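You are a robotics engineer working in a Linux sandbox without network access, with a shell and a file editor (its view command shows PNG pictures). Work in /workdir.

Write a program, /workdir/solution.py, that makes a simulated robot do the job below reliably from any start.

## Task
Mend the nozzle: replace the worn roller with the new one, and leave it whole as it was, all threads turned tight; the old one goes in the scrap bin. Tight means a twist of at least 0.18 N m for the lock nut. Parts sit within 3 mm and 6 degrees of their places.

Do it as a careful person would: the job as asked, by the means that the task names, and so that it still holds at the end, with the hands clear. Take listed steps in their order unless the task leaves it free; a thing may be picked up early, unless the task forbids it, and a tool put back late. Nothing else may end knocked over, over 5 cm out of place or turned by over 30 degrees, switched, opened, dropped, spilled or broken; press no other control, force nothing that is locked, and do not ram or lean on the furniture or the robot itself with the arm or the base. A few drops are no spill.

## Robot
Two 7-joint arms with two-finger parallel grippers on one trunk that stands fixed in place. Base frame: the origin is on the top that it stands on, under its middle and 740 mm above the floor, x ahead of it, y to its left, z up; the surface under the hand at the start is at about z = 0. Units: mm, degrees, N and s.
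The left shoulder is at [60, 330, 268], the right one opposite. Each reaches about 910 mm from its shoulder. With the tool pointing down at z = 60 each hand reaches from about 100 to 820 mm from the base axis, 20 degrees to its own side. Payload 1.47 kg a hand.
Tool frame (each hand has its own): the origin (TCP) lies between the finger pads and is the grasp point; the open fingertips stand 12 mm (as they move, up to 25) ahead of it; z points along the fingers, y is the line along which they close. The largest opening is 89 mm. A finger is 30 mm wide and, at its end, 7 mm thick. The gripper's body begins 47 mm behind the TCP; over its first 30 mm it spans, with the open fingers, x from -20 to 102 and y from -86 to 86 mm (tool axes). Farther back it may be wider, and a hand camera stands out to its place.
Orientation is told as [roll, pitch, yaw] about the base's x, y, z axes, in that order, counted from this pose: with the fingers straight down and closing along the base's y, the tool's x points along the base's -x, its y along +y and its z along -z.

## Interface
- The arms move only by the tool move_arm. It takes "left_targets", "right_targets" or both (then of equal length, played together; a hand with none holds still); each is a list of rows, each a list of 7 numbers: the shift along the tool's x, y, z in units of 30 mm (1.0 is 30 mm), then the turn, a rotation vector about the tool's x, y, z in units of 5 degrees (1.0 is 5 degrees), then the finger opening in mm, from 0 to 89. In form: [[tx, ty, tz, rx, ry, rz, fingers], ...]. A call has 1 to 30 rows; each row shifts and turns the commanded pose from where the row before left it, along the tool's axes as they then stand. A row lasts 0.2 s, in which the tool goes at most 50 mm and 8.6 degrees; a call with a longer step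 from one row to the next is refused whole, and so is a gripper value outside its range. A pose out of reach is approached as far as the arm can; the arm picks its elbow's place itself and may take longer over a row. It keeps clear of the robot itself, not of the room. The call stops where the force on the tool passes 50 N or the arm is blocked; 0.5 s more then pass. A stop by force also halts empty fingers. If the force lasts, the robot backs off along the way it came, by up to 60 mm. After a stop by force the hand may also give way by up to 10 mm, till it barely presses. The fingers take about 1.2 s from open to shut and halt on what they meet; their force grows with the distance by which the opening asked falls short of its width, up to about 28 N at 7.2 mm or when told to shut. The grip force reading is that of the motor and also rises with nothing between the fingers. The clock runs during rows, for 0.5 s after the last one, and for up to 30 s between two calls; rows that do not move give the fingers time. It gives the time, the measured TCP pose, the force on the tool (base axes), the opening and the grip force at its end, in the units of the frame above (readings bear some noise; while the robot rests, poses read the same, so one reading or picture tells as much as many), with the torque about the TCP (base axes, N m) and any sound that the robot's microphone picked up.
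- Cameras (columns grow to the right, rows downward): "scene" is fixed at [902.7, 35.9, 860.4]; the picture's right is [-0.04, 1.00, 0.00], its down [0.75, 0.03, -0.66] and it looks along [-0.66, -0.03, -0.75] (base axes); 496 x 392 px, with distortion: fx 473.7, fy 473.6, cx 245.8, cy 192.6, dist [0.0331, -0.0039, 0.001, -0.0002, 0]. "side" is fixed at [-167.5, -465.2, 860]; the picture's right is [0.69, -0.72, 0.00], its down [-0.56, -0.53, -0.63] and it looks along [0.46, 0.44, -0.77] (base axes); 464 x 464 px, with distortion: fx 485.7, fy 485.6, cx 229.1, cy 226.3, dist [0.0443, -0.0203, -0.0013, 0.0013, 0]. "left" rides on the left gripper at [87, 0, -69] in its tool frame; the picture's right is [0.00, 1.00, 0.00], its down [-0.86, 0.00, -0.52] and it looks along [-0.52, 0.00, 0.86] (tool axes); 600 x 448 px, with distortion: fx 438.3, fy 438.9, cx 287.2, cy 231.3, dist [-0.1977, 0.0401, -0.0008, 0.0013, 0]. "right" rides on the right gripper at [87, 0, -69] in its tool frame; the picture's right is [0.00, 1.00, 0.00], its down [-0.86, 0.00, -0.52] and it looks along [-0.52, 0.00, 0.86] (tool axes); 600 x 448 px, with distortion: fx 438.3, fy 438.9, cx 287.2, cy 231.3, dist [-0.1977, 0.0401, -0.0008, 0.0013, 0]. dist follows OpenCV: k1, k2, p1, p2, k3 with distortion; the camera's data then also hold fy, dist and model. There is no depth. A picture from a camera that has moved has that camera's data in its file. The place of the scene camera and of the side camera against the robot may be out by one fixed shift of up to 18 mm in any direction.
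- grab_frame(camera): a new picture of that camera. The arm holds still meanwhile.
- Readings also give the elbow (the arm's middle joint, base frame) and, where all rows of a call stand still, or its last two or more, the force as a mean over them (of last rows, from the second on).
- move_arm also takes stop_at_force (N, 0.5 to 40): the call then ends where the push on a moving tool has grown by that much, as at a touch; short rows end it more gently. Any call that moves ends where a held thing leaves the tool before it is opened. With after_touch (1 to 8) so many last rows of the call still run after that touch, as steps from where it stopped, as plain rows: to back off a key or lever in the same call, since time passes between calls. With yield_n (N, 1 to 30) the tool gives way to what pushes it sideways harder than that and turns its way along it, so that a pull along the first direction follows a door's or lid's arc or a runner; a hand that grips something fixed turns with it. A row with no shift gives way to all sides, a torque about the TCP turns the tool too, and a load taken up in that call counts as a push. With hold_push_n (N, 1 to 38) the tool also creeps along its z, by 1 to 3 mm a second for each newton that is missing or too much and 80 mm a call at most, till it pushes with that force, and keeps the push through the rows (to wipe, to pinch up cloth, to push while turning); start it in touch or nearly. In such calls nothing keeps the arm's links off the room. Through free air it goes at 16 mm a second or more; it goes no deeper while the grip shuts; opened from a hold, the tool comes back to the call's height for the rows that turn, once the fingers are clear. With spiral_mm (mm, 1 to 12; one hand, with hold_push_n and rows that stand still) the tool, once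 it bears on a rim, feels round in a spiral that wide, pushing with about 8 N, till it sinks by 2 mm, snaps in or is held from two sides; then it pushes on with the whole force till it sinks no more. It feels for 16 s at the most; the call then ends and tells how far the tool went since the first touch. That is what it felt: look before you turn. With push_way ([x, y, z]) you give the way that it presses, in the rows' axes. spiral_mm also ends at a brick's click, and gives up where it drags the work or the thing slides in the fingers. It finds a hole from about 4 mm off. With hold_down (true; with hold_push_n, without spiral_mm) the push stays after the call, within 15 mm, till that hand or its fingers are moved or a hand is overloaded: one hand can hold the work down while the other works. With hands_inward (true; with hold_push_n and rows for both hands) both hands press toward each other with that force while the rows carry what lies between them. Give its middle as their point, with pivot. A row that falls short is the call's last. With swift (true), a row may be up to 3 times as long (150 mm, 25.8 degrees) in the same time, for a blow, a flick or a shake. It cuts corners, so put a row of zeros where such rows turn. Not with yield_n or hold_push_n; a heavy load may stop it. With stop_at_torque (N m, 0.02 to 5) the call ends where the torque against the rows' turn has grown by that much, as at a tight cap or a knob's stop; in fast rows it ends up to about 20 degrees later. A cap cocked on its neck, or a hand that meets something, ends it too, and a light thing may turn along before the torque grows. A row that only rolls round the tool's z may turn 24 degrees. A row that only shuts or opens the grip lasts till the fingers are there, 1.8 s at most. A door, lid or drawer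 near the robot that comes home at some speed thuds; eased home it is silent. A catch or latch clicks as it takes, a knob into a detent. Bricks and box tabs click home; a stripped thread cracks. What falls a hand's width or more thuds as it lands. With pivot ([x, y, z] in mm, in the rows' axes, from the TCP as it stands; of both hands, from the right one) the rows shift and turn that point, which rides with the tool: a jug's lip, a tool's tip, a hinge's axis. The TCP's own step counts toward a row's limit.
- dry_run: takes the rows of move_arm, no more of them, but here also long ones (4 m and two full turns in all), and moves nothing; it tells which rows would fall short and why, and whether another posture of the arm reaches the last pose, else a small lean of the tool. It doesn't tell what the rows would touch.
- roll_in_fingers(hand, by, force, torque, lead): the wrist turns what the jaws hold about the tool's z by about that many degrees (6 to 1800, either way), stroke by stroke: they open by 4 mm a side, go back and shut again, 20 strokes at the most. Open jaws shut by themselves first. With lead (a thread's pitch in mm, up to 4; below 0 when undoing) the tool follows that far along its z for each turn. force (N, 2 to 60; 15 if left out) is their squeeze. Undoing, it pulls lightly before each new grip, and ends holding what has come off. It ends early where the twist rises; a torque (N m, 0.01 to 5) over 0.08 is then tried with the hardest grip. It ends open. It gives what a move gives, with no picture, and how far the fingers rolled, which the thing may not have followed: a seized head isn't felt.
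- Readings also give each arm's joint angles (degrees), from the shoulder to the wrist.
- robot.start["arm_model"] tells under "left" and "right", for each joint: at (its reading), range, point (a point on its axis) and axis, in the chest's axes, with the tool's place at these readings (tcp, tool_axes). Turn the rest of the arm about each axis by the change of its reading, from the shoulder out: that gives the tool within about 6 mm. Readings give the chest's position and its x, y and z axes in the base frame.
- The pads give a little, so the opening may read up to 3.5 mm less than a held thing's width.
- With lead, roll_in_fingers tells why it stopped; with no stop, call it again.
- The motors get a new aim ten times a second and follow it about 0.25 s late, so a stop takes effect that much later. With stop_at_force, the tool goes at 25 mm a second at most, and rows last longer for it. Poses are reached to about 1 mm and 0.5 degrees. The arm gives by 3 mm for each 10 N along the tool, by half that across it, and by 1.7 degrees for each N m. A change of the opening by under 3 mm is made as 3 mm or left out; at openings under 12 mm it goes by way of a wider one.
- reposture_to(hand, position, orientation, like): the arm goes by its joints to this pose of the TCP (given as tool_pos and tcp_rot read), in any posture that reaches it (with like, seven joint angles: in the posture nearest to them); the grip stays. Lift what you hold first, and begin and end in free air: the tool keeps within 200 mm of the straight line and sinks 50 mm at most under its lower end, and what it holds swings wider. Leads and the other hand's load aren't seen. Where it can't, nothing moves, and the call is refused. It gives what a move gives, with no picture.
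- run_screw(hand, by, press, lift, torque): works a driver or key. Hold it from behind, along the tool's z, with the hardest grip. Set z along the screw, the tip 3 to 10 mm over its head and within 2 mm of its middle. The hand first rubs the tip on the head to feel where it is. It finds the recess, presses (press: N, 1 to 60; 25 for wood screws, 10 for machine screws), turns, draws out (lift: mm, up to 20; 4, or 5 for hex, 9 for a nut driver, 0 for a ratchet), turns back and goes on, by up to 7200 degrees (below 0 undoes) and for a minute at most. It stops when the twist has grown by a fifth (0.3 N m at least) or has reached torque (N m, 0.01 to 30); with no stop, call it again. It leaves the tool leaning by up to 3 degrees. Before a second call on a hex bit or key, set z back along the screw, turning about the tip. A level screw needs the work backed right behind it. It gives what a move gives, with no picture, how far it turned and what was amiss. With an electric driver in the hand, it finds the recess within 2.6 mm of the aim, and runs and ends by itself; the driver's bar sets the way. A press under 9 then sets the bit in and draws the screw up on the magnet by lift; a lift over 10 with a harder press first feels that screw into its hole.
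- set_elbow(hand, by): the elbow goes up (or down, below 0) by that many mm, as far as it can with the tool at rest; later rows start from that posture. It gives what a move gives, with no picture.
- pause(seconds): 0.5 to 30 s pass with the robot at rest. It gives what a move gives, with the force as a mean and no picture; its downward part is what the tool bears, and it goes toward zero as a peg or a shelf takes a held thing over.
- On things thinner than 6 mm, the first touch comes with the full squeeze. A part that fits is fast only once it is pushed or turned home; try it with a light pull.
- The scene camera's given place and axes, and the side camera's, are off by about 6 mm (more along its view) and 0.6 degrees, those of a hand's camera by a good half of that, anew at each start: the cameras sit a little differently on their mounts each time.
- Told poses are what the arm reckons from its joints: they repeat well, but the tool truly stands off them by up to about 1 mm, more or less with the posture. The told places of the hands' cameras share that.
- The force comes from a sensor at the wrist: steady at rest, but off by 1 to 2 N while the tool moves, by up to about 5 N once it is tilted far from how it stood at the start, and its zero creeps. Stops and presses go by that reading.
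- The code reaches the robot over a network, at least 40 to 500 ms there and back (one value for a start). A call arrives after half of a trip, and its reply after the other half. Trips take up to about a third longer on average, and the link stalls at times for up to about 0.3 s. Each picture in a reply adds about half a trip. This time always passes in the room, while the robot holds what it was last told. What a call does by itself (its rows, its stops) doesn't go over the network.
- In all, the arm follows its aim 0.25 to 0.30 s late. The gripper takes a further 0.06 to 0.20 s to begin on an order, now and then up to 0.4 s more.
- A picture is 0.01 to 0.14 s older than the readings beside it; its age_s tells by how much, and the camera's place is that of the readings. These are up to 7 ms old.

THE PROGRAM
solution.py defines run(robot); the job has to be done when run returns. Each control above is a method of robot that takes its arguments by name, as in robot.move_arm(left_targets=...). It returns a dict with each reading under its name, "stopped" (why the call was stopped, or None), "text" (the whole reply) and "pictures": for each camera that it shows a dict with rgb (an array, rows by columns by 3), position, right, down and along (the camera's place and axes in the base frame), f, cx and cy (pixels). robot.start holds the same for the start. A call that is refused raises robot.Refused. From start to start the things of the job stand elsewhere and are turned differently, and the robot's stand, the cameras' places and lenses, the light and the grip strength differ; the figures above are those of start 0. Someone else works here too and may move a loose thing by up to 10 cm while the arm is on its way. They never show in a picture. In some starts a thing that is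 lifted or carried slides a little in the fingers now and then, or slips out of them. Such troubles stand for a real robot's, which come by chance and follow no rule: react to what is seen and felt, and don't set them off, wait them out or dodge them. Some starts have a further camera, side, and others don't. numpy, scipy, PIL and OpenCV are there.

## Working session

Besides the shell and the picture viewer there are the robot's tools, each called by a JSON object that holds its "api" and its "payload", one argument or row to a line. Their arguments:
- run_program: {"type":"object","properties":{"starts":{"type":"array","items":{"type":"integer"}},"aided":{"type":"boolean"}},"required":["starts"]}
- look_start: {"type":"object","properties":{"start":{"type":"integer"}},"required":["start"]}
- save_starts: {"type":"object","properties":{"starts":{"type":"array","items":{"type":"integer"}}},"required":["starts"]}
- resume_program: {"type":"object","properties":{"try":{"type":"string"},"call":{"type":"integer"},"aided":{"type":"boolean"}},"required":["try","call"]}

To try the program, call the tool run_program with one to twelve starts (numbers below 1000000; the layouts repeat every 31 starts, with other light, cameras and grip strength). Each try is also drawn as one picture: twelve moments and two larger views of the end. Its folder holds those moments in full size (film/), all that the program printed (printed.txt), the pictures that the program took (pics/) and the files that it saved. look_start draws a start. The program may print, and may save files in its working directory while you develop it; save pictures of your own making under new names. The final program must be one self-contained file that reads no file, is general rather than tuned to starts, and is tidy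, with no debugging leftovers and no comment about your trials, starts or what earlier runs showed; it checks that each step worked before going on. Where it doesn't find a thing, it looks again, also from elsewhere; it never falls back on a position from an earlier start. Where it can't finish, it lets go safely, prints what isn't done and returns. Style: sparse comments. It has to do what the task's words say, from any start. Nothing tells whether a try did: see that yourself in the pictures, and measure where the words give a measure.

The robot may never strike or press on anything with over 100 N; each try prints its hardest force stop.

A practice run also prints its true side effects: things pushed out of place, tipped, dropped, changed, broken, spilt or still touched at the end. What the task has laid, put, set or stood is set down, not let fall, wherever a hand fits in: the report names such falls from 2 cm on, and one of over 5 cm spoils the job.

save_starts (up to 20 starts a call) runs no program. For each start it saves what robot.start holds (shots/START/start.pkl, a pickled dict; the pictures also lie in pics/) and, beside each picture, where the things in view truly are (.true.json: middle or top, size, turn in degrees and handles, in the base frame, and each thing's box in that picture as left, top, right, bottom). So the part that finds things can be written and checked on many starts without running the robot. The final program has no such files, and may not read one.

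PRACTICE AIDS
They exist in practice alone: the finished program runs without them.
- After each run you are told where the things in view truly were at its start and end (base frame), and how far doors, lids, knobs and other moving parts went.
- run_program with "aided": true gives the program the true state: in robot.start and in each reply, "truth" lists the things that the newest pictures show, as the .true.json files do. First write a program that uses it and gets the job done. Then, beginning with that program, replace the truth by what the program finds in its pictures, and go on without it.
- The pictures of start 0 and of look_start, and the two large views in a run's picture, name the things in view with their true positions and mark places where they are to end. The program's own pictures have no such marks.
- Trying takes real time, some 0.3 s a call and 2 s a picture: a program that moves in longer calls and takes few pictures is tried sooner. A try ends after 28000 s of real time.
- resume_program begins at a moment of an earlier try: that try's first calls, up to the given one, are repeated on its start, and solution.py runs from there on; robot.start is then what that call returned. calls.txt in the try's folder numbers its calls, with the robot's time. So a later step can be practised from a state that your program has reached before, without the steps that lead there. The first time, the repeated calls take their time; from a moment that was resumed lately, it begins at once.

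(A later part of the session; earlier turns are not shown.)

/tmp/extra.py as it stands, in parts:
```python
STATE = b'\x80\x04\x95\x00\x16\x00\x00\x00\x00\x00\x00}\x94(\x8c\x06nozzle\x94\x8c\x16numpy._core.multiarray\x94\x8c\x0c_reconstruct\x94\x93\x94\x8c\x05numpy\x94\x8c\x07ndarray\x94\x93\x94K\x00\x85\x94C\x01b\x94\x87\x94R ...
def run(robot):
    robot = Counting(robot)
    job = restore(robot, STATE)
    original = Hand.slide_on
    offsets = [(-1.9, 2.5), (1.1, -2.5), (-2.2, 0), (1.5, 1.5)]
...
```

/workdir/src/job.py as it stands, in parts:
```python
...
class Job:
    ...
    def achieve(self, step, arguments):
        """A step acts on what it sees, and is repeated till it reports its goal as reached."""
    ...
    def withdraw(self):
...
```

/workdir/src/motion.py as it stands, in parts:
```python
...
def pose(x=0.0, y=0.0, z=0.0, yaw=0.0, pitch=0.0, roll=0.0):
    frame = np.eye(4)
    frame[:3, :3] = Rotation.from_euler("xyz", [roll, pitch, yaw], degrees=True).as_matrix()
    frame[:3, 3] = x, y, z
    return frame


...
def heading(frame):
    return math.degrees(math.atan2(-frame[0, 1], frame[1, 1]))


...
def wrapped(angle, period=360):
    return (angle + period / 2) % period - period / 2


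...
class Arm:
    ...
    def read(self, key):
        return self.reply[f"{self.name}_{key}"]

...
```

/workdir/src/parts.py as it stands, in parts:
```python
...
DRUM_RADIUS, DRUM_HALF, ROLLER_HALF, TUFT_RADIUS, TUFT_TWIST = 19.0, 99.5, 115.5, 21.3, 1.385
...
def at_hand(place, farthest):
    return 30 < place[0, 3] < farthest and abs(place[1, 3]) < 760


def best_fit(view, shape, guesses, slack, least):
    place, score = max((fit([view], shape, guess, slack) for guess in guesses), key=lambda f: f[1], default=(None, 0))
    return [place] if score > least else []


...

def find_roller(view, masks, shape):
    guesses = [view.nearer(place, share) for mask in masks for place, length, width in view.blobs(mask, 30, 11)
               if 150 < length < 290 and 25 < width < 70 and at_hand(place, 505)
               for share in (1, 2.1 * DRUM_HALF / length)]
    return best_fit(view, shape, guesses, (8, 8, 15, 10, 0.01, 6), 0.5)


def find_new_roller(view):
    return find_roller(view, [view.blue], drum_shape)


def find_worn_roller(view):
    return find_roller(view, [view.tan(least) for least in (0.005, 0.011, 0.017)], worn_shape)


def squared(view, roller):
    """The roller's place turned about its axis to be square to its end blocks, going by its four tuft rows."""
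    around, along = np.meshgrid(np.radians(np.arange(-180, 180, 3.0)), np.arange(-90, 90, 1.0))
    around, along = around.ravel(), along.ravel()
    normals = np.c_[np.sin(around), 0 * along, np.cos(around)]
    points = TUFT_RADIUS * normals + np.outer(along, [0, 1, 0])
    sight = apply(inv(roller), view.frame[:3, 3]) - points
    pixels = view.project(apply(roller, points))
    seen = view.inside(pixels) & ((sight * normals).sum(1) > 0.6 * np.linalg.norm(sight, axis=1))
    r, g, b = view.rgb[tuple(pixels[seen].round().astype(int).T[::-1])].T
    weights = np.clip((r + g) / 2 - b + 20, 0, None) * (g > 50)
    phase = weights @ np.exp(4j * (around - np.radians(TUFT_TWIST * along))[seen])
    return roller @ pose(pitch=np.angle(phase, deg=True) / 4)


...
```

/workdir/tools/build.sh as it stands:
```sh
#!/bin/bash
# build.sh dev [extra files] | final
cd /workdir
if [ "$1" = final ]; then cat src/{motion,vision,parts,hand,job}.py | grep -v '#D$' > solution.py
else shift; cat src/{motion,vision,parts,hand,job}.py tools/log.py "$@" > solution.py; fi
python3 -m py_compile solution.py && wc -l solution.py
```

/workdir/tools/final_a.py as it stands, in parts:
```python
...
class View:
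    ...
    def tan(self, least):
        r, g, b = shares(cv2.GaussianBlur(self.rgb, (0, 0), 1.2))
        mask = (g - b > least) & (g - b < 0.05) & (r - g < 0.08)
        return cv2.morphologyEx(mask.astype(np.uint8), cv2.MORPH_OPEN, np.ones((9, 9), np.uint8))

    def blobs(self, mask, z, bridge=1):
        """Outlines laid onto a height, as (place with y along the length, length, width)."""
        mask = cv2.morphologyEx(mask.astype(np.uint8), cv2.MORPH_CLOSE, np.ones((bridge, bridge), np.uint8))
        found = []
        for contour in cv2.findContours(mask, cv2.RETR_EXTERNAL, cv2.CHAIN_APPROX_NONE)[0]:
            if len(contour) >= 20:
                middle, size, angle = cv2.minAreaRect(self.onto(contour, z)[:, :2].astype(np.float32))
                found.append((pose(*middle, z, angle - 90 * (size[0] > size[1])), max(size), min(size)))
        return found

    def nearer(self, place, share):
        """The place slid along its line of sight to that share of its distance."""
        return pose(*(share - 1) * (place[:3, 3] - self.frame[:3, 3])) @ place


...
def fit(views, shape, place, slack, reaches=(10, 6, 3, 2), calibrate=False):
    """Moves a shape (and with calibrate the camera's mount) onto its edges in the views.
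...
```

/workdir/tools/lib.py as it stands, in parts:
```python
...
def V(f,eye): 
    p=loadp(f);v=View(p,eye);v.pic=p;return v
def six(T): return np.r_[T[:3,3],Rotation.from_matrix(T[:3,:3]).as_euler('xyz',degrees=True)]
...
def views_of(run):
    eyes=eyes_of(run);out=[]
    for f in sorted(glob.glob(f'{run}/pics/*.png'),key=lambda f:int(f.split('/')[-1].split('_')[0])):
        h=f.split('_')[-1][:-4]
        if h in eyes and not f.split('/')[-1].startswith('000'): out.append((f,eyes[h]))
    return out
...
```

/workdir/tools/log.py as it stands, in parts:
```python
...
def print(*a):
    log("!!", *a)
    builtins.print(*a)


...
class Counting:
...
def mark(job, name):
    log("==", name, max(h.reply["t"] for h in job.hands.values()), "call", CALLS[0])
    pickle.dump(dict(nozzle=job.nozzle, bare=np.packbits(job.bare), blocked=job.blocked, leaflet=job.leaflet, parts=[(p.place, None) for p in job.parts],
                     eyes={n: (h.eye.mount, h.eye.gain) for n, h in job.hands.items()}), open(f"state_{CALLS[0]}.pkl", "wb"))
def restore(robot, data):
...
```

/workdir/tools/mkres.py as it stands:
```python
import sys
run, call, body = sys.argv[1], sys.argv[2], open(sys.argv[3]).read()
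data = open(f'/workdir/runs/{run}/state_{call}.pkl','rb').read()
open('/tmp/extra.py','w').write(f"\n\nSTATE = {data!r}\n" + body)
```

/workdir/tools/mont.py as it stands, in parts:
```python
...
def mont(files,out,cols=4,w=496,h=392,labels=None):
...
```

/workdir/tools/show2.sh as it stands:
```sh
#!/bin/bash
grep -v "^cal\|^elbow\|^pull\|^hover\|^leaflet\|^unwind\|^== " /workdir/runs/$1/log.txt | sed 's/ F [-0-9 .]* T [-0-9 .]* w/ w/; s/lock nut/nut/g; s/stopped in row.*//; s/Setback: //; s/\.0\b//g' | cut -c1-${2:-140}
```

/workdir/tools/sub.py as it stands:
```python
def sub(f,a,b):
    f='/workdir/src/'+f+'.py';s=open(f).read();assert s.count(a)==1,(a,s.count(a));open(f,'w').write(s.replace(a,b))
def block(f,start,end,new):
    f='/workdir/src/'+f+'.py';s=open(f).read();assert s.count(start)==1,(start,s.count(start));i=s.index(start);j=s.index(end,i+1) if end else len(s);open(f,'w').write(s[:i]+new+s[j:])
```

{"api": "run_program", "payload": {
  "starts": [73,74,75,76,78,79,80,81,87,89,93,109]
}}

```text
start 73: the program ran to its end; ended at 1096 s after 475 calls; force stops 0; side effects: none; picture: runs/043_start73/film.png
truly, at the start (base frame, mm): new roller middle [292.0, -359.0, 22.0], turned -41.0 degrees; sole plate middle [306.0, -30.0, 45.0], turned -90.0 degrees; lock nut middle [352.0, 46.0, 46.0], turned -90.0 degrees; lock nut middle [352.0, -106.0, 46.0], turned -90.0 degrees; worn roller middle [284.0, -30.0, 36.0], turned -90.0 degrees; turbo nozzle middle [338.0, -30.0, 31.0], turned -90.0 degrees; leaflet middle [600.0, 0.0, 133.0], turned -81.0 degrees; scrap bin middle [265.0, 295.0, 35.0], turned -90.0 degrees
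truly, at the end (base frame, mm): new roller middle [283.0, -29.0, 36.0], turned 90.0 degrees; sole plate middle [304.0, -29.0, 45.0], turned -90.0 degrees; lock nut middle [351.0, 46.0, 46.0], turned 70.0 degrees; lock nut middle [351.0, -106.0, 46.0], turned -122.0 degrees; worn roller middle [266.0, 296.0, 28.0], turned -90.0 degrees; scrap bin top [265.0, 295.0, 8.0], turned -90.0 degrees; scrap bin middle [265.0, 295.0, 35.0], turned -90.0 degrees
The nozzle is mended.

start 74: the program ran to its end; ended at 1005 s after 503 calls; force stops 0; side effects: none; picture: runs/043_start74/film.png
truly, at the start (base frame, mm): new roller middle [203.0, -161.0, 24.0], turned -8.0 degrees; sole plate middle [306.0, 70.0, 45.0], turned -90.0 degrees; lock nut middle [352.0, 146.0, 46.0], turned -90.0 degrees; lock nut middle [352.0, -6.0, 46.0], turned -90.0 degrees; worn roller middle [284.0, 70.0, 36.0], turned -90.0 degrees; scrap bin top [265.0, 395.0, 8.0], turned -90.0 degrees; leaflet middle [608.0, 52.0, 133.0], turned -87.0 degrees; turbo nozzle middle [339.0, 70.0, 31.0], turned -90.0 degrees; scrap bin middle [265.0, 395.0, 35.0], turned -90.0 degrees
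truly, at the end (base frame, mm): new roller middle [283.0, 70.0, 36.0], turned 90.0 degrees; sole plate middle [305.0, 71.0, 45.0], turned -91.0 degrees; lock nut middle [352.0, 146.0, 46.0], turned -148.0 degrees; lock nut middle [351.0, -6.0, 46.0], turned 70.0 degrees; worn roller middle [265.0, 395.0, 28.0], turned 90.0 degrees; scrap bin top [265.0, 395.0, 8.0], turned -90.0 degrees; scrap bin middle [265.0, 395.0, 35.0], turned -90.0 degrees
Setback: the fingers missed the lock nut.
The nozzle is mended.

start 75: the program ran to its end; ended at 1066 s after 512 calls; force stops 0; side effects: none; picture: runs/043_start75/film.png
truly, at the start (base frame, mm): new roller middle [350.0, -388.0, 21.0], turned -72.0 degrees; sole plate middle [306.0, -30.0, 45.0], turned -90.0 degrees; lock nut middle [352.0, 46.0, 46.0], turned -90.0 degrees; lock nut middle [352.0, -106.0, 46.0], turned -90.0 degrees; worn roller middle [284.0, -30.0, 36.0], turned -90.0 degrees; scrap bin top [265.0, 295.0, 8.0], turned -90.0 degrees; leaflet middle [594.0, 54.0, 133.0], turned -79.0 degrees; turbo nozzle middle [338.0, -30.0, 31.0], turned -90.0 degrees; scrap bin middle [265.0, 295.0, 35.0], turned -90.0 degrees
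truly, at the end (base frame, mm): new roller middle [285.0, -29.0, 36.0], turned 90.0 degrees; sole plate middle [305.0, -29.0, 45.0], turned -90.0 degrees; lock nut middle [352.0, 47.0, 46.0], turned 73.0 degrees; lock nut middle [352.0, -105.0, 46.0], turned -129.0 degrees; worn roller middle [266.0, 300.0, 28.0], turned -90.0 degrees; scrap bin top [265.0, 295.0, 8.0], turned -90.0 degrees; scrap bin middle [265.0, 295.0, 35.0], turned -90.0 degrees
Setback: the fingers can't get at the new roller.
The nozzle is mended.

start 76: the program ran to its end; ended at 1591 s after 902 calls; force stops 0; side effects: none; picture: runs/043_start76/film.png
truly, at the start (base frame, mm): new roller middle [312.0, -261.0, 22.0], turned -39.0 degrees; sole plate middle [306.0, 70.0, 45.0], turned -90.0 degrees; lock nut middle [352.0, 146.0, 46.0], turned -90.0 degrees; lock nut middle [352.0, -6.0, 46.0], turned -90.0 degrees; worn roller middle [284.0, 70.0, 36.0], turned -90.0 degrees; scrap bin top [265.0, 395.0, 8.0], turned -90.0 degrees; leaflet middle [604.0, 14.0, 133.0], turned -95.0 degrees; turbo nozzle middle [339.0, 70.0, 31.0], turned -90.0 degrees; scrap bin middle [265.0, 395.0, 35.0], turned -90.0 degrees
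truly, at the end (base frame, mm): new roller middle [336.0, -126.0, 20.0], turned -16.0 degrees; sole plate middle [143.0, 72.0, 11.0], turned -90.0 degrees; lock nut middle [384.0, 257.0, 9.0], turned -60.0 degrees; lock nut middle [323.0, -88.0, 10.0], turned -84.0 degrees; worn roller middle [266.0, 395.0, 28.0], turned 90.0 degrees; scrap bin top [265.0, 395.0, 8.0], turned -90.0 degrees; scrap bin middle [265.0, 395.0, 35.0], turned -90.0 degrees
Setback: the new roller slipped out of the fingers.
Setback: the new roller is not to be seen.
Setback: the new roller is not to be seen.
Setback: the new roller is not to be seen.
Setback: the new roller is not to be seen.
Setback: the new roller is not to be seen.
Setback: the new roller is not to be seen.
Setback: the new roller is not to be seen.
Setback: the new roller is not to be seen.
Setback: the new roller is not to be seen.
Setback: the new roller is not to be seen.
Setback: the new roller is not to be seen.
Setback: the new roller is not to be seen.
Setback: the new roller is not to be seen.
Not done: putting in the new roller, putting back the sole plate, tightening the right lock nut, tightening the left lock nut.

start 78: the program ran to its end; ended at 1156 s after 597 calls; force stops 0; side effects: none; picture: runs/043_start78/film.png
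truly, at the start (base frame, mm): new roller middle [225.0, -295.0, 24.0], turned -43.0 degrees; sole plate middle [306.0, 20.0, 45.0], turned -90.0 degrees; lock nut middle [352.0, 96.0, 46.0], turned -90.0 degrees; lock nut middle [352.0, -56.0, 46.0], turned -90.0 degrees; worn roller middle [284.0, 20.0, 36.0], turned -90.0 degrees; scrap bin top [265.0, 345.0, 8.0], turned -90.0 degrees; leaflet middle [585.0, -2.0, 133.0], turned -93.0 degrees; turbo nozzle middle [339.0, 20.0, 31.0], turned -90.0 degrees; scrap bin middle [265.0, 345.0, 35.0], turned -90.0 degrees
truly, at the end (base frame, mm): new roller middle [284.0, 21.0, 36.0], turned -90.0 degrees; sole plate middle [306.0, 20.0, 45.0], turned -91.0 degrees; lock nut middle [353.0, 96.0, 46.0], turned -113.0 degrees; lock nut middle [351.0, -56.0, 46.0], turned 54.0 degrees; worn roller middle [266.0, 346.0, 28.0], turned 90.0 degrees; scrap bin top [265.0, 345.0, 8.0], turned -90.0 degrees; scrap bin middle [265.0, 345.0, 35.0], turned -90.0 degrees
Setback: the fingers can't get at the new roller.
Setback: the fingers can't get at the sole plate.
The nozzle is mended.

start 79: the program ran to its end; ended at 1009 s after 477 calls; force stops 0; side effects: none; picture: runs/043_start79/film.png
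truly, at the start (base frame, mm): new roller middle [437.0, -265.0, 20.0], turned 97.0 degrees; sole plate middle [306.0, 20.0, 45.0], turned -90.0 degrees; lock nut middle [352.0, 96.0, 46.0], turned -90.0 degrees; lock nut middle [352.0, -56.0, 46.0], turned -90.0 degrees; worn roller middle [284.0, 20.0, 36.0], turned -90.0 degrees; scrap bin top [265.0, 345.0, 8.0], turned -90.0 degrees; turbo nozzle middle [339.0, 20.0, 31.0], turned -90.0 degrees; leaflet middle [605.0, 23.0, 133.0], turned -86.0 degrees; scrap bin middle [265.0, 345.0, 35.0], turned -90.0 degrees
truly, at the end (base frame, mm): new roller middle [283.0, 19.0, 36.0], turned 90.0 degrees; sole plate middle [305.0, 20.0, 45.0], turned -91.0 degrees; lock nut middle [352.0, 95.0, 46.0], turned 85.0 degrees; lock nut middle [351.0, -57.0, 46.0], turned -110.0 degrees; worn roller middle [265.0, 345.0, 28.0], turned 90.0 degrees; scrap bin top [265.0, 345.0, 8.0], turned -90.0 degrees; scrap bin middle [265.0, 345.0, 35.0], turned -90.0 degrees
The nozzle is mended.

start 80: the program ran to its end; ended at 955 s after 488 calls; force stops 0; side effects: none; picture: runs/043_start80/film.png
truly, at the start (base frame, mm): new roller middle [316.0, -445.0, 22.0], turned -146.0 degrees; sole plate middle [306.0, -130.0, 45.0], turned -90.0 degrees; lock nut middle [352.0, -54.0, 46.0], turned -90.0 degrees; lock nut middle [352.0, -206.0, 46.0], turned -90.0 degrees; worn roller middle [284.0, -130.0, 36.0], turned -90.0 degrees; scrap bin top [265.0, 195.0, 8.0], turned -90.0 degrees; leaflet middle [609.0, -150.0, 133.0], turned -100.0 degrees; turbo nozzle middle [339.0, -130.0, 31.0], turned -90.0 degrees; scrap bin middle [265.0, 195.0, 35.0], turned -90.0 degrees
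truly, at the end (base frame, mm): new roller middle [284.0, -129.0, 36.0], turned 90.0 degrees; sole plate middle [305.0, -130.0, 45.0], turned -90.0 degrees; lock nut middle [352.0, -54.0, 46.0], turned 139.0 degrees; lock nut middle [351.0, -206.0, 46.0], turned 58.0 degrees; worn roller middle [266.0, 197.0, 28.0], turned -90.0 degrees; scrap bin top [265.0, 195.0, 8.0], turned -90.0 degrees; scrap bin middle [265.0, 195.0, 35.0], turned -90.0 degrees
The nozzle is mended.

start 81: the program ran to its end; ended at 933 s after 466 calls; force stops 0; side effects: none; picture: runs/043_start81/film.png
truly, at the start (base frame, mm): new roller middle [292.0, -336.0, 23.0], turned 31.0 degrees; sole plate middle [306.0, -30.0, 45.0], turned -90.0 degrees; lock nut middle [352.0, 46.0, 46.0], turned -90.0 degrees; lock nut middle [352.0, -106.0, 46.0], turned -90.0 degrees; worn roller middle [284.0, -30.0, 36.0], turned -90.0 degrees; scrap bin top [265.0, 295.0, 8.0], turned -90.0 degrees; leaflet middle [574.0, 60.0, 133.0], turned -92.0 degrees; turbo nozzle middle [338.0, -30.0, 31.0], turned -90.0 degrees; scrap bin middle [265.0, 295.0, 35.0], turned -90.0 degrees
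truly, at the end (base frame, mm): new roller middle [283.0, -31.0, 36.0], turned 90.0 degrees; sole plate middle [304.0, -31.0, 45.0], turned -90.0 degrees; lock nut middle [351.0, 45.0, 46.0], turned -111.0 degrees; lock nut middle [351.0, -107.0, 46.0], turned 32.0 degrees; worn roller middle [266.0, 297.0, 28.0], turned -90.0 degrees; scrap bin top [265.0, 295.0, 8.0], turned -90.0 degrees; scrap bin middle [265.0, 295.0, 35.0], turned -90.0 degrees
The nozzle is mended.

start 87: the program ran to its end; ended at 1294 s after 574 calls; force stops 0; side effects: none; picture: runs/043_start87/film.png
truly, at the start (base frame, mm): new roller middle [267.0, -411.0, 23.0], turned -24.0 degrees; sole plate middle [306.0, -30.0, 45.0], turned -90.0 degrees; lock nut middle [352.0, 46.0, 46.0], turned -90.0 degrees; lock nut middle [352.0, -106.0, 46.0], turned -90.0 degrees; worn roller middle [284.0, -30.0, 36.0], turned -90.0 degrees; scrap bin top [265.0, 295.0, 8.0], turned -90.0 degrees; leaflet middle [633.0, -86.0, 133.0], turned -91.0 degrees; turbo nozzle middle [338.0, -30.0, 31.0], turned -90.0 degrees; scrap bin middle [265.0, 295.0, 35.0], turned -90.0 degrees
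truly, at the end (base frame, mm): new roller middle [284.0, -30.0, 36.0], turned 90.0 degrees; sole plate middle [306.0, -28.0, 45.0], turned -90.0 degrees; lock nut middle [351.0, 47.0, 46.0], turned -104.0 degrees; lock nut middle [352.0, -105.0, 46.0], turned 56.0 degrees; worn roller middle [265.0, 295.0, 28.0], turned -90.0 degrees; scrap bin top [265.0, 295.0, 8.0], turned -90.0 degrees; scrap bin middle [265.0, 295.0, 35.0], turned -90.0 degrees
The nozzle is mended.

start 89: the program ran to its end; ended at 1118 s after 533 calls; force stops 0; side effects: none; picture: runs/043_start89/film.png
truly, at the start (base frame, mm): new roller middle [159.0, -163.0, 23.0], turned -33.0 degrees; sole plate middle [306.0, 170.0, 45.0], turned -90.0 degrees; lock nut middle [352.0, 246.0, 46.0], turned -90.0 degrees; lock nut middle [352.0, 94.0, 46.0], turned -90.0 degrees; worn roller middle [284.0, 170.0, 36.0], turned -90.0 degrees; scrap bin top [265.0, 495.0, 8.0], turned -90.0 degrees; turbo nozzle middle [339.0, 170.0, 31.0], turned -90.0 degrees; leaflet middle [620.0, 129.0, 133.0], turned -89.0 degrees; scrap bin middle [265.0, 495.0, 35.0], turned -90.0 degrees
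truly, at the end (base frame, mm): new roller middle [283.0, 171.0, 36.0], turned -90.0 degrees; sole plate middle [304.0, 171.0, 45.0], turned -90.0 degrees; lock nut middle [351.0, 247.0, 46.0], turned 73.0 degrees; lock nut middle [351.0, 95.0, 46.0], turned 54.0 degrees; worn roller middle [265.0, 494.0, 28.0], turned 90.0 degrees; scrap bin top [265.0, 495.0, 8.0], turned -90.0 degrees; scrap bin middle [265.0, 495.0, 35.0], turned -90.0 degrees
Setback: the fingers missed the lock nut.
The nozzle is mended.

start 93: the program ran to its end; ended at 959 s after 491 calls; force stops 0; side effects: none; picture: runs/043_start93/film.png
truly, at the start (base frame, mm): new roller middle [277.0, -348.0, 23.0], turned 124.0 degrees; sole plate middle [306.0, 20.0, 45.0], turned -90.0 degrees; lock nut middle [352.0, 96.0, 46.0], turned -90.0 degrees; lock nut middle [352.0, -56.0, 46.0], turned -90.0 degrees; worn roller middle [284.0, 20.0, 36.0], turned -90.0 degrees; scrap bin top [265.0, 345.0, 8.0], turned -90.0 degrees; turbo nozzle middle [339.0, 20.0, 31.0], turned -90.0 degrees; leaflet middle [581.0, 80.0, 133.0], turned -100.0 degrees; scrap bin middle [265.0, 345.0, 35.0], turned -90.0 degrees
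truly, at the end (base frame, mm): new roller middle [284.0, 21.0, 36.0], turned -90.0 degrees; sole plate middle [305.0, 21.0, 45.0], turned -90.0 degrees; lock nut middle [351.0, 97.0, 46.0], turned -108.0 degrees; lock nut middle [351.0, -55.0, 46.0], turned -129.0 degrees; worn roller middle [265.0, 344.0, 28.0], turned 90.0 degrees; scrap bin top [265.0, 345.0, 8.0], turned -90.0 degrees; scrap bin middle [265.0, 345.0, 35.0], turned -90.0 degrees
Setback: the right hand was held up (out of reach).
The nozzle is mended.

start 109: the program ran to its end; ended at 1230 s after 558 calls; force stops 0; side effects: none; picture: runs/043_start109/film.png
truly, at the start (base frame, mm): new roller middle [225.0, -295.0, 24.0], turned -43.0 degrees; sole plate middle [306.0, 20.0, 45.0], turned -90.0 degrees; lock nut middle [352.0, 96.0, 46.0], turned -90.0 degrees; lock nut middle [352.0, -56.0, 46.0], turned -90.0 degrees; worn roller middle [284.0, 20.0, 36.0], turned -90.0 degrees; scrap bin top [265.0, 345.0, 8.0], turned -90.0 degrees; leaflet middle [585.0, -2.0, 133.0], turned -93.0 degrees; turbo nozzle middle [339.0, 20.0, 31.0], turned -90.0 degrees; scrap bin middle [265.0, 345.0, 35.0], turned -90.0 degrees
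truly, at the end (base frame, mm): new roller middle [285.0, 21.0, 36.0], turned 90.0 degrees; sole plate middle [306.0, 21.0, 45.0], turned -90.0 degrees; lock nut middle [352.0, 97.0, 46.0], turned -107.0 degrees; lock nut middle [353.0, -55.0, 46.0], turned -150.0 degrees; worn roller middle [267.0, 344.0, 28.0], turned 91.0 degrees; scrap bin top [265.0, 345.0, 8.0], turned -90.0 degrees; scrap bin middle [265.0, 345.0, 35.0], turned -90.0 degrees
The nozzle is mended.
```

```bash
cd /workdir; tools/show2.sh 043_start76 | sed -n '/^bin /,$p' | head -40; ls runs/043_start76/pics | wc -l; ls runs/043_start76/pics | sed -n '60,100p' | xargs; cat tools/mont.py; cat tools/lib.py
```

```text
bin -0.67 [l t462 p 266.3 396.3 43.2 w39.5 STOP]
loc scrap bin <265.5 395.8 -2 / -0.1 -0 0.1> 0.95
loc worn roller <265.9 395.6 27.3 / -0.1 0 0.4> 0.92
loc new roller <312.3 -261.1 21.3 / 1.5 0 50.8> 0.76
roll 1.29
shell <351.9 71.8 -0 / 0 -0 0.5> 1
pick new roller [r t499 p 335.2 -280.9 35.7 w52.1] 35.63
grip <-0.1 -30 15.4 / -180 -0.3 -90.2>
slip [r t507 p 317.3 -154.4 117.3 w3.2 STOP] 
!! the new roller slipped out of the fingers.
unseen new roller [r t512 p 320.8 -156.4 227.5 w88.3]
unseen new roller [r t514 p 304.8 -126.7 227.8 w88.3]
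unseen new roller [r t518 p 304.8 -184.7 227.4 w88.3]
unseen new roller [r t524 p 271.8 -127.3 227.4 w88.3]
hint new roller <336.7 -123.2 18.5 / 1.3 -0 74.9>
unseen new roller [r t564 p 363.8 -139.5 206.1 w88.3]
unseen new roller [r t566 p 337.3 -156.9 206.6 w88.3]
unseen new roller [r t570 p 366.3 -106.3 206.1 w88.3]
unseen new roller [r t572 p 337.4 -89.9 205.9 w88.3]
hint new roller <337.6 -124.3 8.2 / 2.4 0 73.5>
!! the new roller is not to be seen.
unseen new roller [r t596 p 296.8 -124.4 228.5 w88.3]
unseen new roller [r t599 p 320.4 -148.1 227.6 w88.3]
unseen new roller [r t604 p 264.2 -131.9 227.3 w88.3]
unseen new roller [r t609 p 311.2 -180 226.8 w88.3]
hint new roller <337.1 -123.3 18.6 / 1.5 -0 74.9>
unseen new roller [r t646 p 365.8 -139.7 205.2 w88.3]
unseen new roller [r t648 p 337.6 -157 206.2 w88.3]
unseen new roller [r t652 p 366.6 -107.1 205.4 w88.3]
unseen new roller [r t655 p 337.3 -90.1 205.9 w88.3]
hint new roller <343.9 -124 -34.2 / -1.3 -0 73.6>
!! the new roller is not to be seen.
unseen new roller [r t679 p 295.6 -123.4 227.9 w88.3]
unseen new roller [r t681 p 320.7 -148.1 227.3 w88.3]
unseen new roller [r t685 p 264.6 -132.7 227.4 w88.3]
unseen new roller [r t691 p 311.3 -180.5 227.4 w88.3]
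hint new roller <337 -123.5 19 / 1.3 -0 74.8>
unseen new roller [r t731 p 367.2 -140 207.9 w88.3]
unseen new roller [r t733 p 337.5 -157 207.3 w88.3]
unseen new roller [r t738 p 365.5 -106 207.3 w88.3]
562
227_left.png 239_left.json 239_left.png 241_left.json 241_left.png 243_left.json 243_left.png 246_left.json 246_left.png 249_left.json 249_left.png 251_left.json 251_left.png 254_left.json 254_left.png 260_left.json 260_left.png 263_left.json 263_left.png 270_left.json 270_left.png 272_left.json 272_left.png 274_left.json 274_left.png 276_left.json 276_left.png 281_right.json 281_right.png 283_right.json 283_right.png 285_right.json 285_right.png 289_right.json 289_right.png 299_right.json 299_right.png 301_right.json 301_right.png 303_right.json 303_right.png
import sys,cv2,numpy as np
def mont(files,out,cols=4,w=496,h=392,labels=None):
    ims=[]
    for i,f in enumerate(files):
        im=cv2.imread(f) if isinstance(f,str) else f
        s=min(w/im.shape[1],h/im.shape[0])
        im=cv2.resize(im,None,fx=s,fy=s,interpolation=cv2.INTER_AREA if s<1 else cv2.INTER_CUBIC)
        c=np.zeros((h,w,3),np.uint8); c[:im.shape[0],:im.shape[1]]=im[:h,:w]
        lab=labels[i] if labels else (f[-32:] if isinstance(f,str) else str(i))
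        cv2.putText(c,str(lab),(4,14),0,0.45,(0,255,255),1)
        ims.append(c)
    while len(ims)%cols: ims.append(np.zeros((h,w,3),np.uint8))
    cv2.imwrite(out,np.vstack([np.hstack(ims[i:i+cols]) for i in range(0,len(ims),cols)]))
if __name__=='__main__':
    mont(sys.argv[5:],sys.argv[1],int(sys.argv[2]),int(sys.argv[3]),int(sys.argv[4]))
import pickle,sys,os,glob,json
for f in ['motion','vision','parts','hand','job']: exec(open('/workdir/src/%s.py'%f).read())
np.set_printoptions(precision=2,suppress=True,linewidth=160)
def loadp(f):
    if f.endswith('.pkl'): return pickle.load(open(f,'rb'))
    p=json.load(open(f[:-4]+'.json'));p['rgb']=cv2.imread(f)[...,::-1].copy();return p
def V(f,eye): 
    p=loadp(f);v=View(p,eye);v.pic=p;return v
def six(T): return np.r_[T[:3,3],Rotation.from_matrix(T[:3,:3]).as_euler('xyz',degrees=True)]
def tr(v,name): return [t for t in v.pic['truth'] if t['name']==name and 'centre' in t]
def draw(v,items,s=1.5,gam=1):
    im=cv2.resize(np.clip(v.rgb[...,::-1],0,255).astype(np.uint8),None,fx=s,fy=s,interpolation=cv2.INTER_CUBIC)
    for place,shape in items:
        e=shape(apply(inv(place),v.frame[:3,3]))
        for u in v.project(apply(place,e[:,:3])):
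            cv2.circle(im,tuple(np.round(((u+.5)*s-.5)*16).astype(int).tolist()),16,(0,255,0),-1,cv2.LINE_AA,4)
    return im
sys.path.insert(0,'/workdir/tools')
from mont import mont
STARTS=[1,3,8,9,13,17,26,28,2,5,23,7]
import re
def eyes_of(run):
    """Eyes with the last logged calibration of a run."""
    eyes={'left':Eye(),'right':Eye()}
    for h in eyes:
        V(sorted(f for f in glob.glob(f'{run}/pics/*_{h}.png') if not f.split('/')[-1].startswith('000'))[0],eyes[h])
        l=[l for l in open(run+'/log.txt') if l.startswith('cal '+h)][-1]
        n=[float(x) for x in re.findall(r'-?[\d.]+',l.split('<')[-1])]
        eyes[h].mount=pose(*n[:3],n[5],n[4],n[3])
    return eyes
def views_of(run):
    eyes=eyes_of(run);out=[]
    for f in sorted(glob.glob(f'{run}/pics/*.png'),key=lambda f:int(f.split('/')[-1].split('_')[0])):
        h=f.split('_')[-1][:-4]
        if h in eyes and not f.split('/')[-1].startswith('000'): out.append((f,eyes[h]))
    return out
def eyes2(run):
    eyes=eyes_of(run)
    return eyes
```

```bash
cd /workdir; ls runs/043_start76/pics/*.png | sed 's/.*\///' | sort -n | sed -n '44,70p' | xargs; cat > /tmp/a.py <<'E'
exec(open('/workdir/tools/lib.py').read())
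run='/workdir/runs/043_start76'
vs=[(f,e) for f,e in views_of(run) if 297<int(f.split('/')[-1].split('_')[0])<345]
ims=[];labs=[]
for f,e in vs[:12]:
    v=V(f,e)
    print(f[-14:], [(six(p)[:2].round(), round(l), round(w)) for p,l,w in v.blobs(v.blue,30,11) if l>100], [six(p) for p in find_new_roller(v)])
    ims.append(f);labs.append(f[-14:])
mont(ims,'/tmp/m.png',4,400,300,labs)
E
python3 /tmp/a.py
```

```text
281_right.png 283_right.png 285_right.png 289_right.png 299_right.png 301_right.png 303_right.png 305_right.png 308_left.png 314_right.png 319_left.png 321_left.png 323_left.png 327_right.png 330_right.png 332_right.png 334_right.png 336_right.png 338_right.png 341_right.png 345_left.png 347_left.png 351_right.png 353_right.png 355_right.png 357_right.png 360_left.png
/299_right.png [(array([ 336., -112.]), 205, 62)] []
/301_right.png [(array([ 341., -110.]), 209, 65)] []
/303_right.png [(array([ 337., -118.]), 209, 63)] []
/305_right.png [(array([ 343., -113.]), 210, 64)] []
s/308_left.png [(array([685.,  -4.]), 124, 21)] []
/314_right.png [(array([ 337., -117.]), 209, 63)] []
s/319_left.png [] []
s/321_left.png [(array([ 341., -108.]), 207, 67)] []
s/323_left.png [] []
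/327_right.png [] []
/330_right.png [(array([ 518., -103.]), 100, 12), (array([ 334., -122.]), 209, 68)] [array([ 336.27, -122.85,   18.63,    1.34,   -0.01,   74.91])]
/332_right.png [(array([ 336., -113.]), 208, 62)] []
```

View /tmp/m.png

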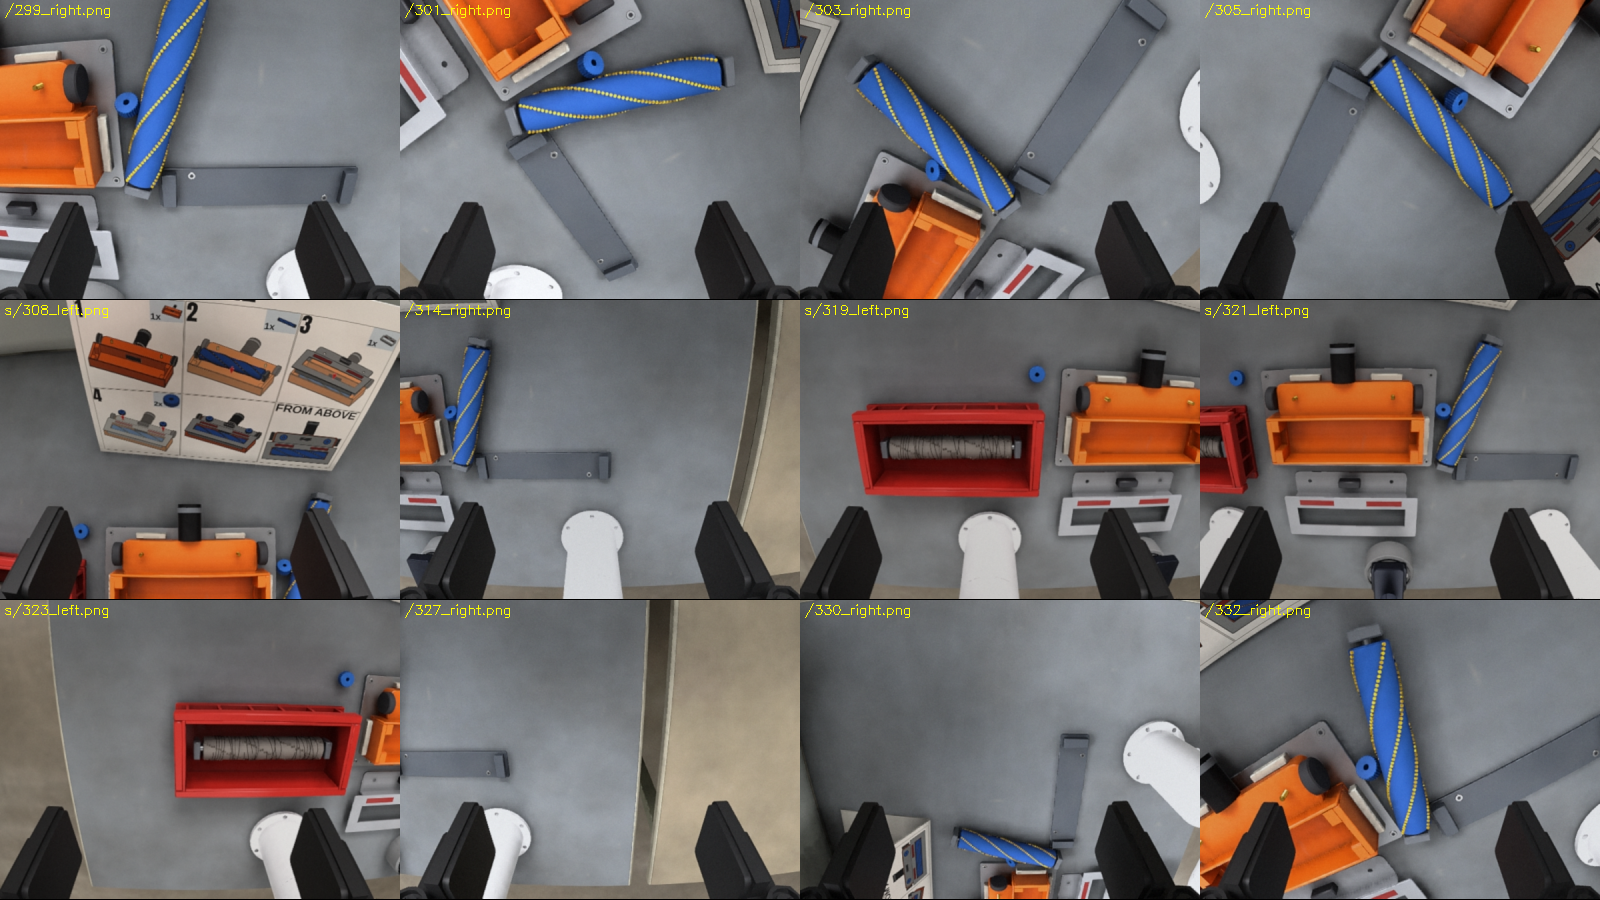

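```bash
cd /workdir; python3 - <<'E'
exec(open('tools/sub.py').read())
sub('vision','''    def blobs(self, mask, z, bridge=1):
        """Outlines laid onto a height, as (place with y along the length, length, width)."""
        mask = cv2.morphologyEx(mask.astype(np.uint8), cv2.MORPH_CLOSE, np.ones((bridge, bridge), np.uint8))
''','''    def blobs(self, mask, z, bridge=1, trim=1):
        """Outlines laid onto a height, as (place with y along the length, length, width)."""
        mask = cv2.morphologyEx(mask.astype(np.uint8), cv2.MORPH_CLOSE, np.ones((bridge, bridge), np.uint8))
        mask = cv2.morphologyEx(mask, cv2.MORPH_OPEN, cv2.getStructuringElement(cv2.MORPH_ELLIPSE, (trim, trim)))
''')
block('parts','def find_roller(','def squared','''def find_roller(view, blobs, shape):
    guesses = [view.nearer(place, share) for place, length, width in blobs
               if 150 < length < 290 and 25 < width < 70 and at_hand(place, 505)
               for share in (1, 2.1 * DRUM_HALF / length)]
    return best_fit(view, shape, guesses, (8, 8, 15, 10, 0.01, 6), 0.5)


def find_new_roller(view):
    """Trimming its outline parts it from a nut that it lies against."""
    return find_roller(view, [blob for trim in (1, 31, 47) for blob in view.blobs(view.blue, 30, 11, trim)], drum_shape)


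def find_worn_roller(view):
    masks = [view.tan(least) for least in (0.005, 0.011, 0.017)]
    return find_roller(view, [blob for mask in masks for blob in view.blobs(mask, 30, 11)], worn_shape)


''')
E
cat > /tmp/a.py <<'E'
exec(open('/workdir/tools/lib.py').read())
import time
run='/workdir/runs/043_start76'
vs=[(f,e) for f,e in views_of(run) if 297<int(f.split('/')[-1].split('_')[0])<365]
for f,e in vs:
    v=V(f,e); t=time.time(); r=find_new_roller(v); t=time.time()-t
    print(f[-14:], [[(round(l), round(w)) for p,l,w in v.blobs(v.blue,30,11,k) if l>100] for k in (1,31,47)], [six(p) for p in r], round(t,2))
E
python3 /tmp/a.py
```

```text
/299_right.png [[(205, 62)], [(205, 62)], [(200, 43)]] [array([ 331.09, -123.19,   12.97,   -1.56,   -0.  ,   73.5 ])] 0.1
/301_right.png [[(209, 65)], [(209, 64)], [(205, 43)]] [array([ 335.13, -125.28,   18.68,   -1.93,    0.01,   74.14])] 0.15
/303_right.png [[(209, 63)], [(208, 61)], [(185, 51)]] [array([ 333.12, -121.26,   13.3 ,   -0.85,   -0.  ,   73.32])] 0.12
/305_right.png [[(210, 64)], [(209, 62)], [(192, 45)]] [array([ 336.1 , -125.8 ,   16.89,   -1.85,    0.  ,   73.82])] 0.11
s/308_left.png [[(124, 21)], [], []] [] 0.05
/314_right.png [[(209, 63)], [(175, 46)], []] [array([ 340.27, -124.74,   15.47,   -5.37,   -0.06,   71.42])] 0.11
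s/319_left.png [[], [], []] [] 0.04
s/321_left.png [[(207, 67)], [(197, 49)], []] [array([ 337.27, -124.71,   21.23,   -0.72,    0.01,   73.72])] 0.1
s/323_left.png [[], [], []] [] 0.05
/327_right.png [[], [], []] [] 0.05
/330_right.png [[(100, 12), (209, 68)], [], []] [array([ 336.27, -122.85,   18.63,    1.34,   -0.01,   74.91])] 0.08
/332_right.png [[(208, 62)], [(208, 61)], [(201, 44)]] [array([ 336.02, -124.91,   17.17,    1.7 ,   -0.01,   73.76])] 0.11
/334_right.png [[(103, 20), (210, 62)], [(209, 61)], [(208, 47)]] [array([ 337.01, -124.5 ,   18.21,    1.9 ,   -0.01,   74.38])] 0.11
/336_right.png [[(208, 66)], [(208, 65)], [(206, 46)]] [array([ 336.09, -125.77,   18.24,    0.89,    0.  ,   73.37])] 0.1
/338_right.png [[(209, 67), (102, 21)], [(209, 67)], [(208, 46)]] [array([ 335.07, -125.84,   18.19,   -1.99,    0.02,   74.48])] 0.16
/341_right.png [[(201, 41)], [(156, 41)], []] [array([ 337.89, -124.58,    8.17,    2.33,    0.01,   73.56])] 0.09
s/345_left.png [[], [], []] [] 0.04
s/347_left.png [[], [], []] [] 0.06
/351_right.png [[(209, 65), (104, 15)], [(209, 64)], [(202, 43)]] [array([ 335.24, -125.36,   17.33,   -2.34,    0.02,   74.25])] 0.17
/353_right.png [[(210, 63)], [(210, 63)], [(207, 44)]] [array([ 333.48, -124.57,   15.41,   -0.26,    0.  ,   73.6 ])] 0.14
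/355_right.png [[(211, 63)], [(210, 61)], [(138, 42)]] [] 0.12
/357_right.png [[(209, 62)], [(208, 61)], [(189, 47)]] [array([ 338.46, -122.33,   10.66,   -0.61,   -0.  ,   73.27])] 0.13
s/360_left.png [[(124, 21)], [], []] [] 0.05
```

```bash
cd /workdir; cat > /tmp/a.py <<'E'
exec(open('/workdir/tools/lib.py').read())
run='/workdir/runs/043_start76'
vs=[(f,e) for f,e in views_of(run) if 297<int(f.split('/')[-1].split('_')[0])<480]
def best(v, blobs):
    g=[v.nearer(p,s) for p,l,w in blobs if 150<l<290 and 25<w<70 for s in (1,2.1*DRUM_HALF/l)]
    r=max((fit([v],drum_shape,x,(8,8,15,10,0.01,6)) for x in g),key=lambda f:f[1],default=(np.eye(4),0))
    return round(r[1],2), round(float(np.linalg.norm(r[0][:2,3]-[336,-126])))
for f,e in vs:
    v=V(f,e); b=[x for x in v.blobs(v.blue,30,11) if x[1]>150]
    if not b: continue
    side=[(p@pose(x=s*(w-42)/2),l,42) for p,l,w in b for s in (-1,0,1)]
    print(f[-14:], round(wrapped(heading(b[0][0])-74,180),1), best(v,b), best(v,side), best(v,[x for k in (1,31,47) for x in v.blobs(v.blue,30,11,k)]), best(v,[x for k in (1,27,35,43,51) for x in v.blobs(v.blue,30,11,k)]))
E
python3 /tmp/a.py
```

```text
/299_right.png -0.5 (np.float64(0.07), 14) (np.float64(0.74), 6) (np.float64(0.72), 6) (np.float64(0.7), 9)
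/301_right.png -0.4 (np.float64(0.09), 14) (np.float64(0.76), 1) (np.float64(0.77), 1) (np.float64(0.77), 1)
/303_right.png -0.3 (np.float64(0.13), 10) (np.float64(0.79), 2) (np.float64(0.68), 6) (np.float64(0.8), 2)
/305_right.png 0.0 (np.float64(0.11), 15) (np.float64(0.73), 0) (np.float64(0.75), 0) (np.float64(0.74), 0)
/314_right.png -0.5 (np.float64(0.21), 9) (np.float64(0.76), 2) (np.float64(0.68), 4) (np.float64(0.76), 5)
s/321_left.png -0.5 (np.float64(0.2), 20) (np.float64(0.72), 1) (np.float64(0.7), 2) (np.float64(0.7), 2)
/330_right.png 0.0 (np.float64(0.74), 3) (np.float64(0.74), 3) (np.float64(0.74), 3) (np.float64(0.74), 3)
/332_right.png -0.4 (np.float64(0.13), 12) (np.float64(0.73), 1) (np.float64(0.74), 1) (np.float64(0.74), 1)
/334_right.png -0.3 (np.float64(0.08), 11) (np.float64(0.79), 2) (np.float64(0.79), 2) (np.float64(0.79), 2)
/336_right.png -0.3 (np.float64(0.13), 16) (np.float64(0.77), 0) (np.float64(0.77), 0) (np.float64(0.77), 0)
/338_right.png -0.4 (np.float64(0.11), 15) (np.float64(0.78), 1) (np.float64(0.78), 1) (np.float64(0.78), 1)
/341_right.png -0.1 (np.float64(0.79), 2) (np.float64(0.8), 2) (np.float64(0.79), 2) (np.float64(0.79), 2)
/351_right.png -0.4 (np.float64(0.11), 14) (np.float64(0.77), 1) (np.float64(0.76), 1) (np.float64(0.76), 1)
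/353_right.png -0.4 (np.float64(0.07), 14) (np.float64(0.75), 3) (np.float64(0.75), 3) (np.float64(0.75), 3)
/355_right.png 0.0 (np.float64(0.08), 14) (np.float64(0.75), 1) (np.float64(0.08), 14) (np.float64(0.75), 1)
/357_right.png -0.4 (np.float64(0.17), 9) (np.float64(0.79), 2) (np.float64(0.71), 4) (np.float64(0.79), 2)
/366_right.png -0.2 (np.float64(0.2), 9) (np.float64(0.75), 2) (np.float64(0.71), 17) (np.float64(0.75), 3)
s/373_left.png -0.6 (np.float64(0.21), 19) (np.float64(0.71), 1) (np.float64(0.67), 1) (np.float64(0.68), 1)
/381_right.png -0.2 (np.float64(0.73), 3) (np.float64(0.73), 3) (np.float64(0.73), 3) (np.float64(0.73), 3)
/383_right.png -0.5 (np.float64(0.14), 13) (np.float64(0.75), 1) (np.float64(0.77), 1) (np.float64(0.77), 1)
/385_right.png -0.3 (np.float64(0.11), 9) (np.float64(0.79), 2) (np.float64(0.79), 2) (np.float64(0.79), 2)
/387_right.png -0.4 (np.float64(0.12), 16) (np.float64(0.76), 0) (np.float64(0.77), 0) (np.float64(0.75), 0)
/389_right.png -0.5 (np.float64(0.11), 14) (np.float64(0.77), 1) (np.float64(0.77), 1) (np.float64(0.77), 1)
/393_right.png -0.2 (np.float64(0.71), 8) (np.float64(0.71), 8) (np.float64(0.71), 8) (np.float64(0.71), 8)
/402_right.png -0.4 (np.float64(0.14), 14) (np.float64(0.75), 1) (np.float64(0.76), 1) (np.float64(0.77), 1)
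/404_right.png -0.4 (np.float64(0.08), 14) (np.float64(0.74), 3) (np.float64(0.74), 3) (np.float64(0.74), 3)
/406_right.png -0.0 (np.float64(0.1), 14) (np.float64(0.73), 1) (np.float64(0.1), 14) (np.float64(0.73), 1)
/408_right.png -0.3 (np.float64(0.16), 9) (np.float64(0.78), 2) (np.float64(0.72), 4) (np.float64(0.78), 2)
/417_right.png -0.4 (np.float64(0.2), 9) (np.float64(0.75), 2) (np.float64(0.77), 2) (np.float64(0.76), 2)
s/424_left.png -0.8 (np.float64(0.21), 20) (np.float64(0.7), 1) (np.float64(0.48), 28) (np.float64(0.7), 2)
/432_right.png -0.1 (np.float64(0.73), 3) (np.float64(0.73), 3) (np.float64(0.73), 3) (np.float64(0.74), 4)
/434_right.png -0.3 (np.float64(0.13), 12) (np.float64(0.76), 1) (np.float64(0.77), 1) (np.float64(0.76), 1)
/437_right.png -0.4 (np.float64(0.11), 10) (np.float64(0.8), 1) (np.float64(0.8), 1) (np.float64(0.8), 1)
/439_right.png -0.3 (np.float64(0.13), 16) (np.float64(0.76), 0) (np.float64(0.79), 0) (np.float64(0.77), 0)
/441_right.png -0.4 (np.float64(0.11), 14) (np.float64(0.78), 1) (np.float64(0.78), 1) (np.float64(0.78), 1)
/444_right.png -0.2 (np.float64(0.69), 11) (np.float64(0.69), 11) (np.float64(0.69), 11) (np.float64(0.69), 11)
/453_right.png -0.4 (np.float64(0.11), 13) (np.float64(0.76), 2) (np.float64(0.77), 2) (np.float64(0.77), 2)
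/455_right.png -0.4 (np.float64(0.07), 14) (np.float64(0.74), 3) (np.float64(0.74), 3) (np.float64(0.75), 3)
/457_right.png 0.0 (np.float64(0.09), 14) (np.float64(0.73), 1) (np.float64(0.09), 14) (np.float64(0.73), 1)
/460_right.png -0.3 (np.float64(0.16), 9) (np.float64(0.78), 1) (np.float64(0.77), 1) (np.float64(0.78), 1)
/468_right.png -0.8 (np.float64(0.21), 9) (np.float64(0.76), 3) (np.float64(0.73), 18) (np.float64(0.75), 3)
s/475_left.png -0.4 (np.float64(0.2), 19) (np.float64(0.73), 1) (np.float64(0.72), 2) (np.float64(0.72), 2)
```

```bash
cd /workdir; python3 - <<'E'
exec(open('tools/sub.py').read())
sub('vision','def blobs(self, mask, z, bridge=1, trim=1):','def blobs(self, mask, z, bridge=1):')
sub('vision','''        mask = cv2.morphologyEx(mask, cv2.MORPH_OPEN, cv2.getStructuringElement(cv2.MORPH_ELLIPSE, (trim, trim)))
''','')
block('parts','def find_roller(','def squared','''def find_roller(view, masks, shape):
    """An outline that is too wide has something lying against one of its sides."""
    guesses = [view.nearer(place @ pose(side * (width - 42) / 2), share)
               for mask in masks for place, length, width in view.blobs(mask, 30, 11)
               if 150 < length < 290 and 25 < width < 80 and at_hand(place, 505)
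               for side in ((0, -1, 1) if width > 48 else (0,)) for share in (1, 2.1 * DRUM_HALF / length)]
    return best_fit(view, shape, guesses, (8, 8, 15, 10, 0.01, 6), 0.5)


def find_new_roller(view):
    return find_roller(view, [view.blue], drum_shape)


def find_worn_roller(view):
    return find_roller(view, [view.tan(least) for least in (0.005, 0.011, 0.017)], worn_shape)


''')
E
ls runs/043_start76/*.pkl; sed -n 292,300p runs/043_start76/calls.txt
cat > /tmp/body.py <<'E'
def run(robot):
    robot = Counting(robot)
    job = restore(robot, STATE)
    job.new.place = pose(317, -130, 40, 70)
    steps = job.steps()[5:]
    while steps and job.achieve(*steps[0][1:]):
        mark(job, steps[0][0])
        steps.pop(0)
    job.withdraw()
    print("left", [s[0] for s in steps])
E
python3 tools/mkres.py 043_start76 276 /tmp/body.py; tools/build.sh dev /tmp/extra.py
```

```text
runs/043_start76/state_109.pkl
runs/043_start76/state_183.pkl
runs/043_start76/state_202.pkl
runs/043_start76/state_235.pkl
runs/043_start76/state_33.pkl
292 572.5 s move_arm
293 572.5 s grab_frame
294 574.2 s move_arm
295 575.6 s move_arm
296 575.7 s grab_frame
297 579.7 s move_arm
298 580.8 s move_arm
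299 584.0 s move_arm
300 584.0 s grab_frame
1580 solution.pyTraceback (most recent call last):
  File "/workdir/tools/mkres.py", line 3, in <module>
    data = open(f'/workdir/runs/{run}/state_{call}.pkl','rb').read()
           ~~~~^^^^^^^^^^^^^^^^^^^^^^^^^^^^^^^^^^^^^^^^^^^^^^
FileNotFoundError: [Errno 2] No such file or directory: '/workdir/runs/043_start76/state_276.pkl'
```

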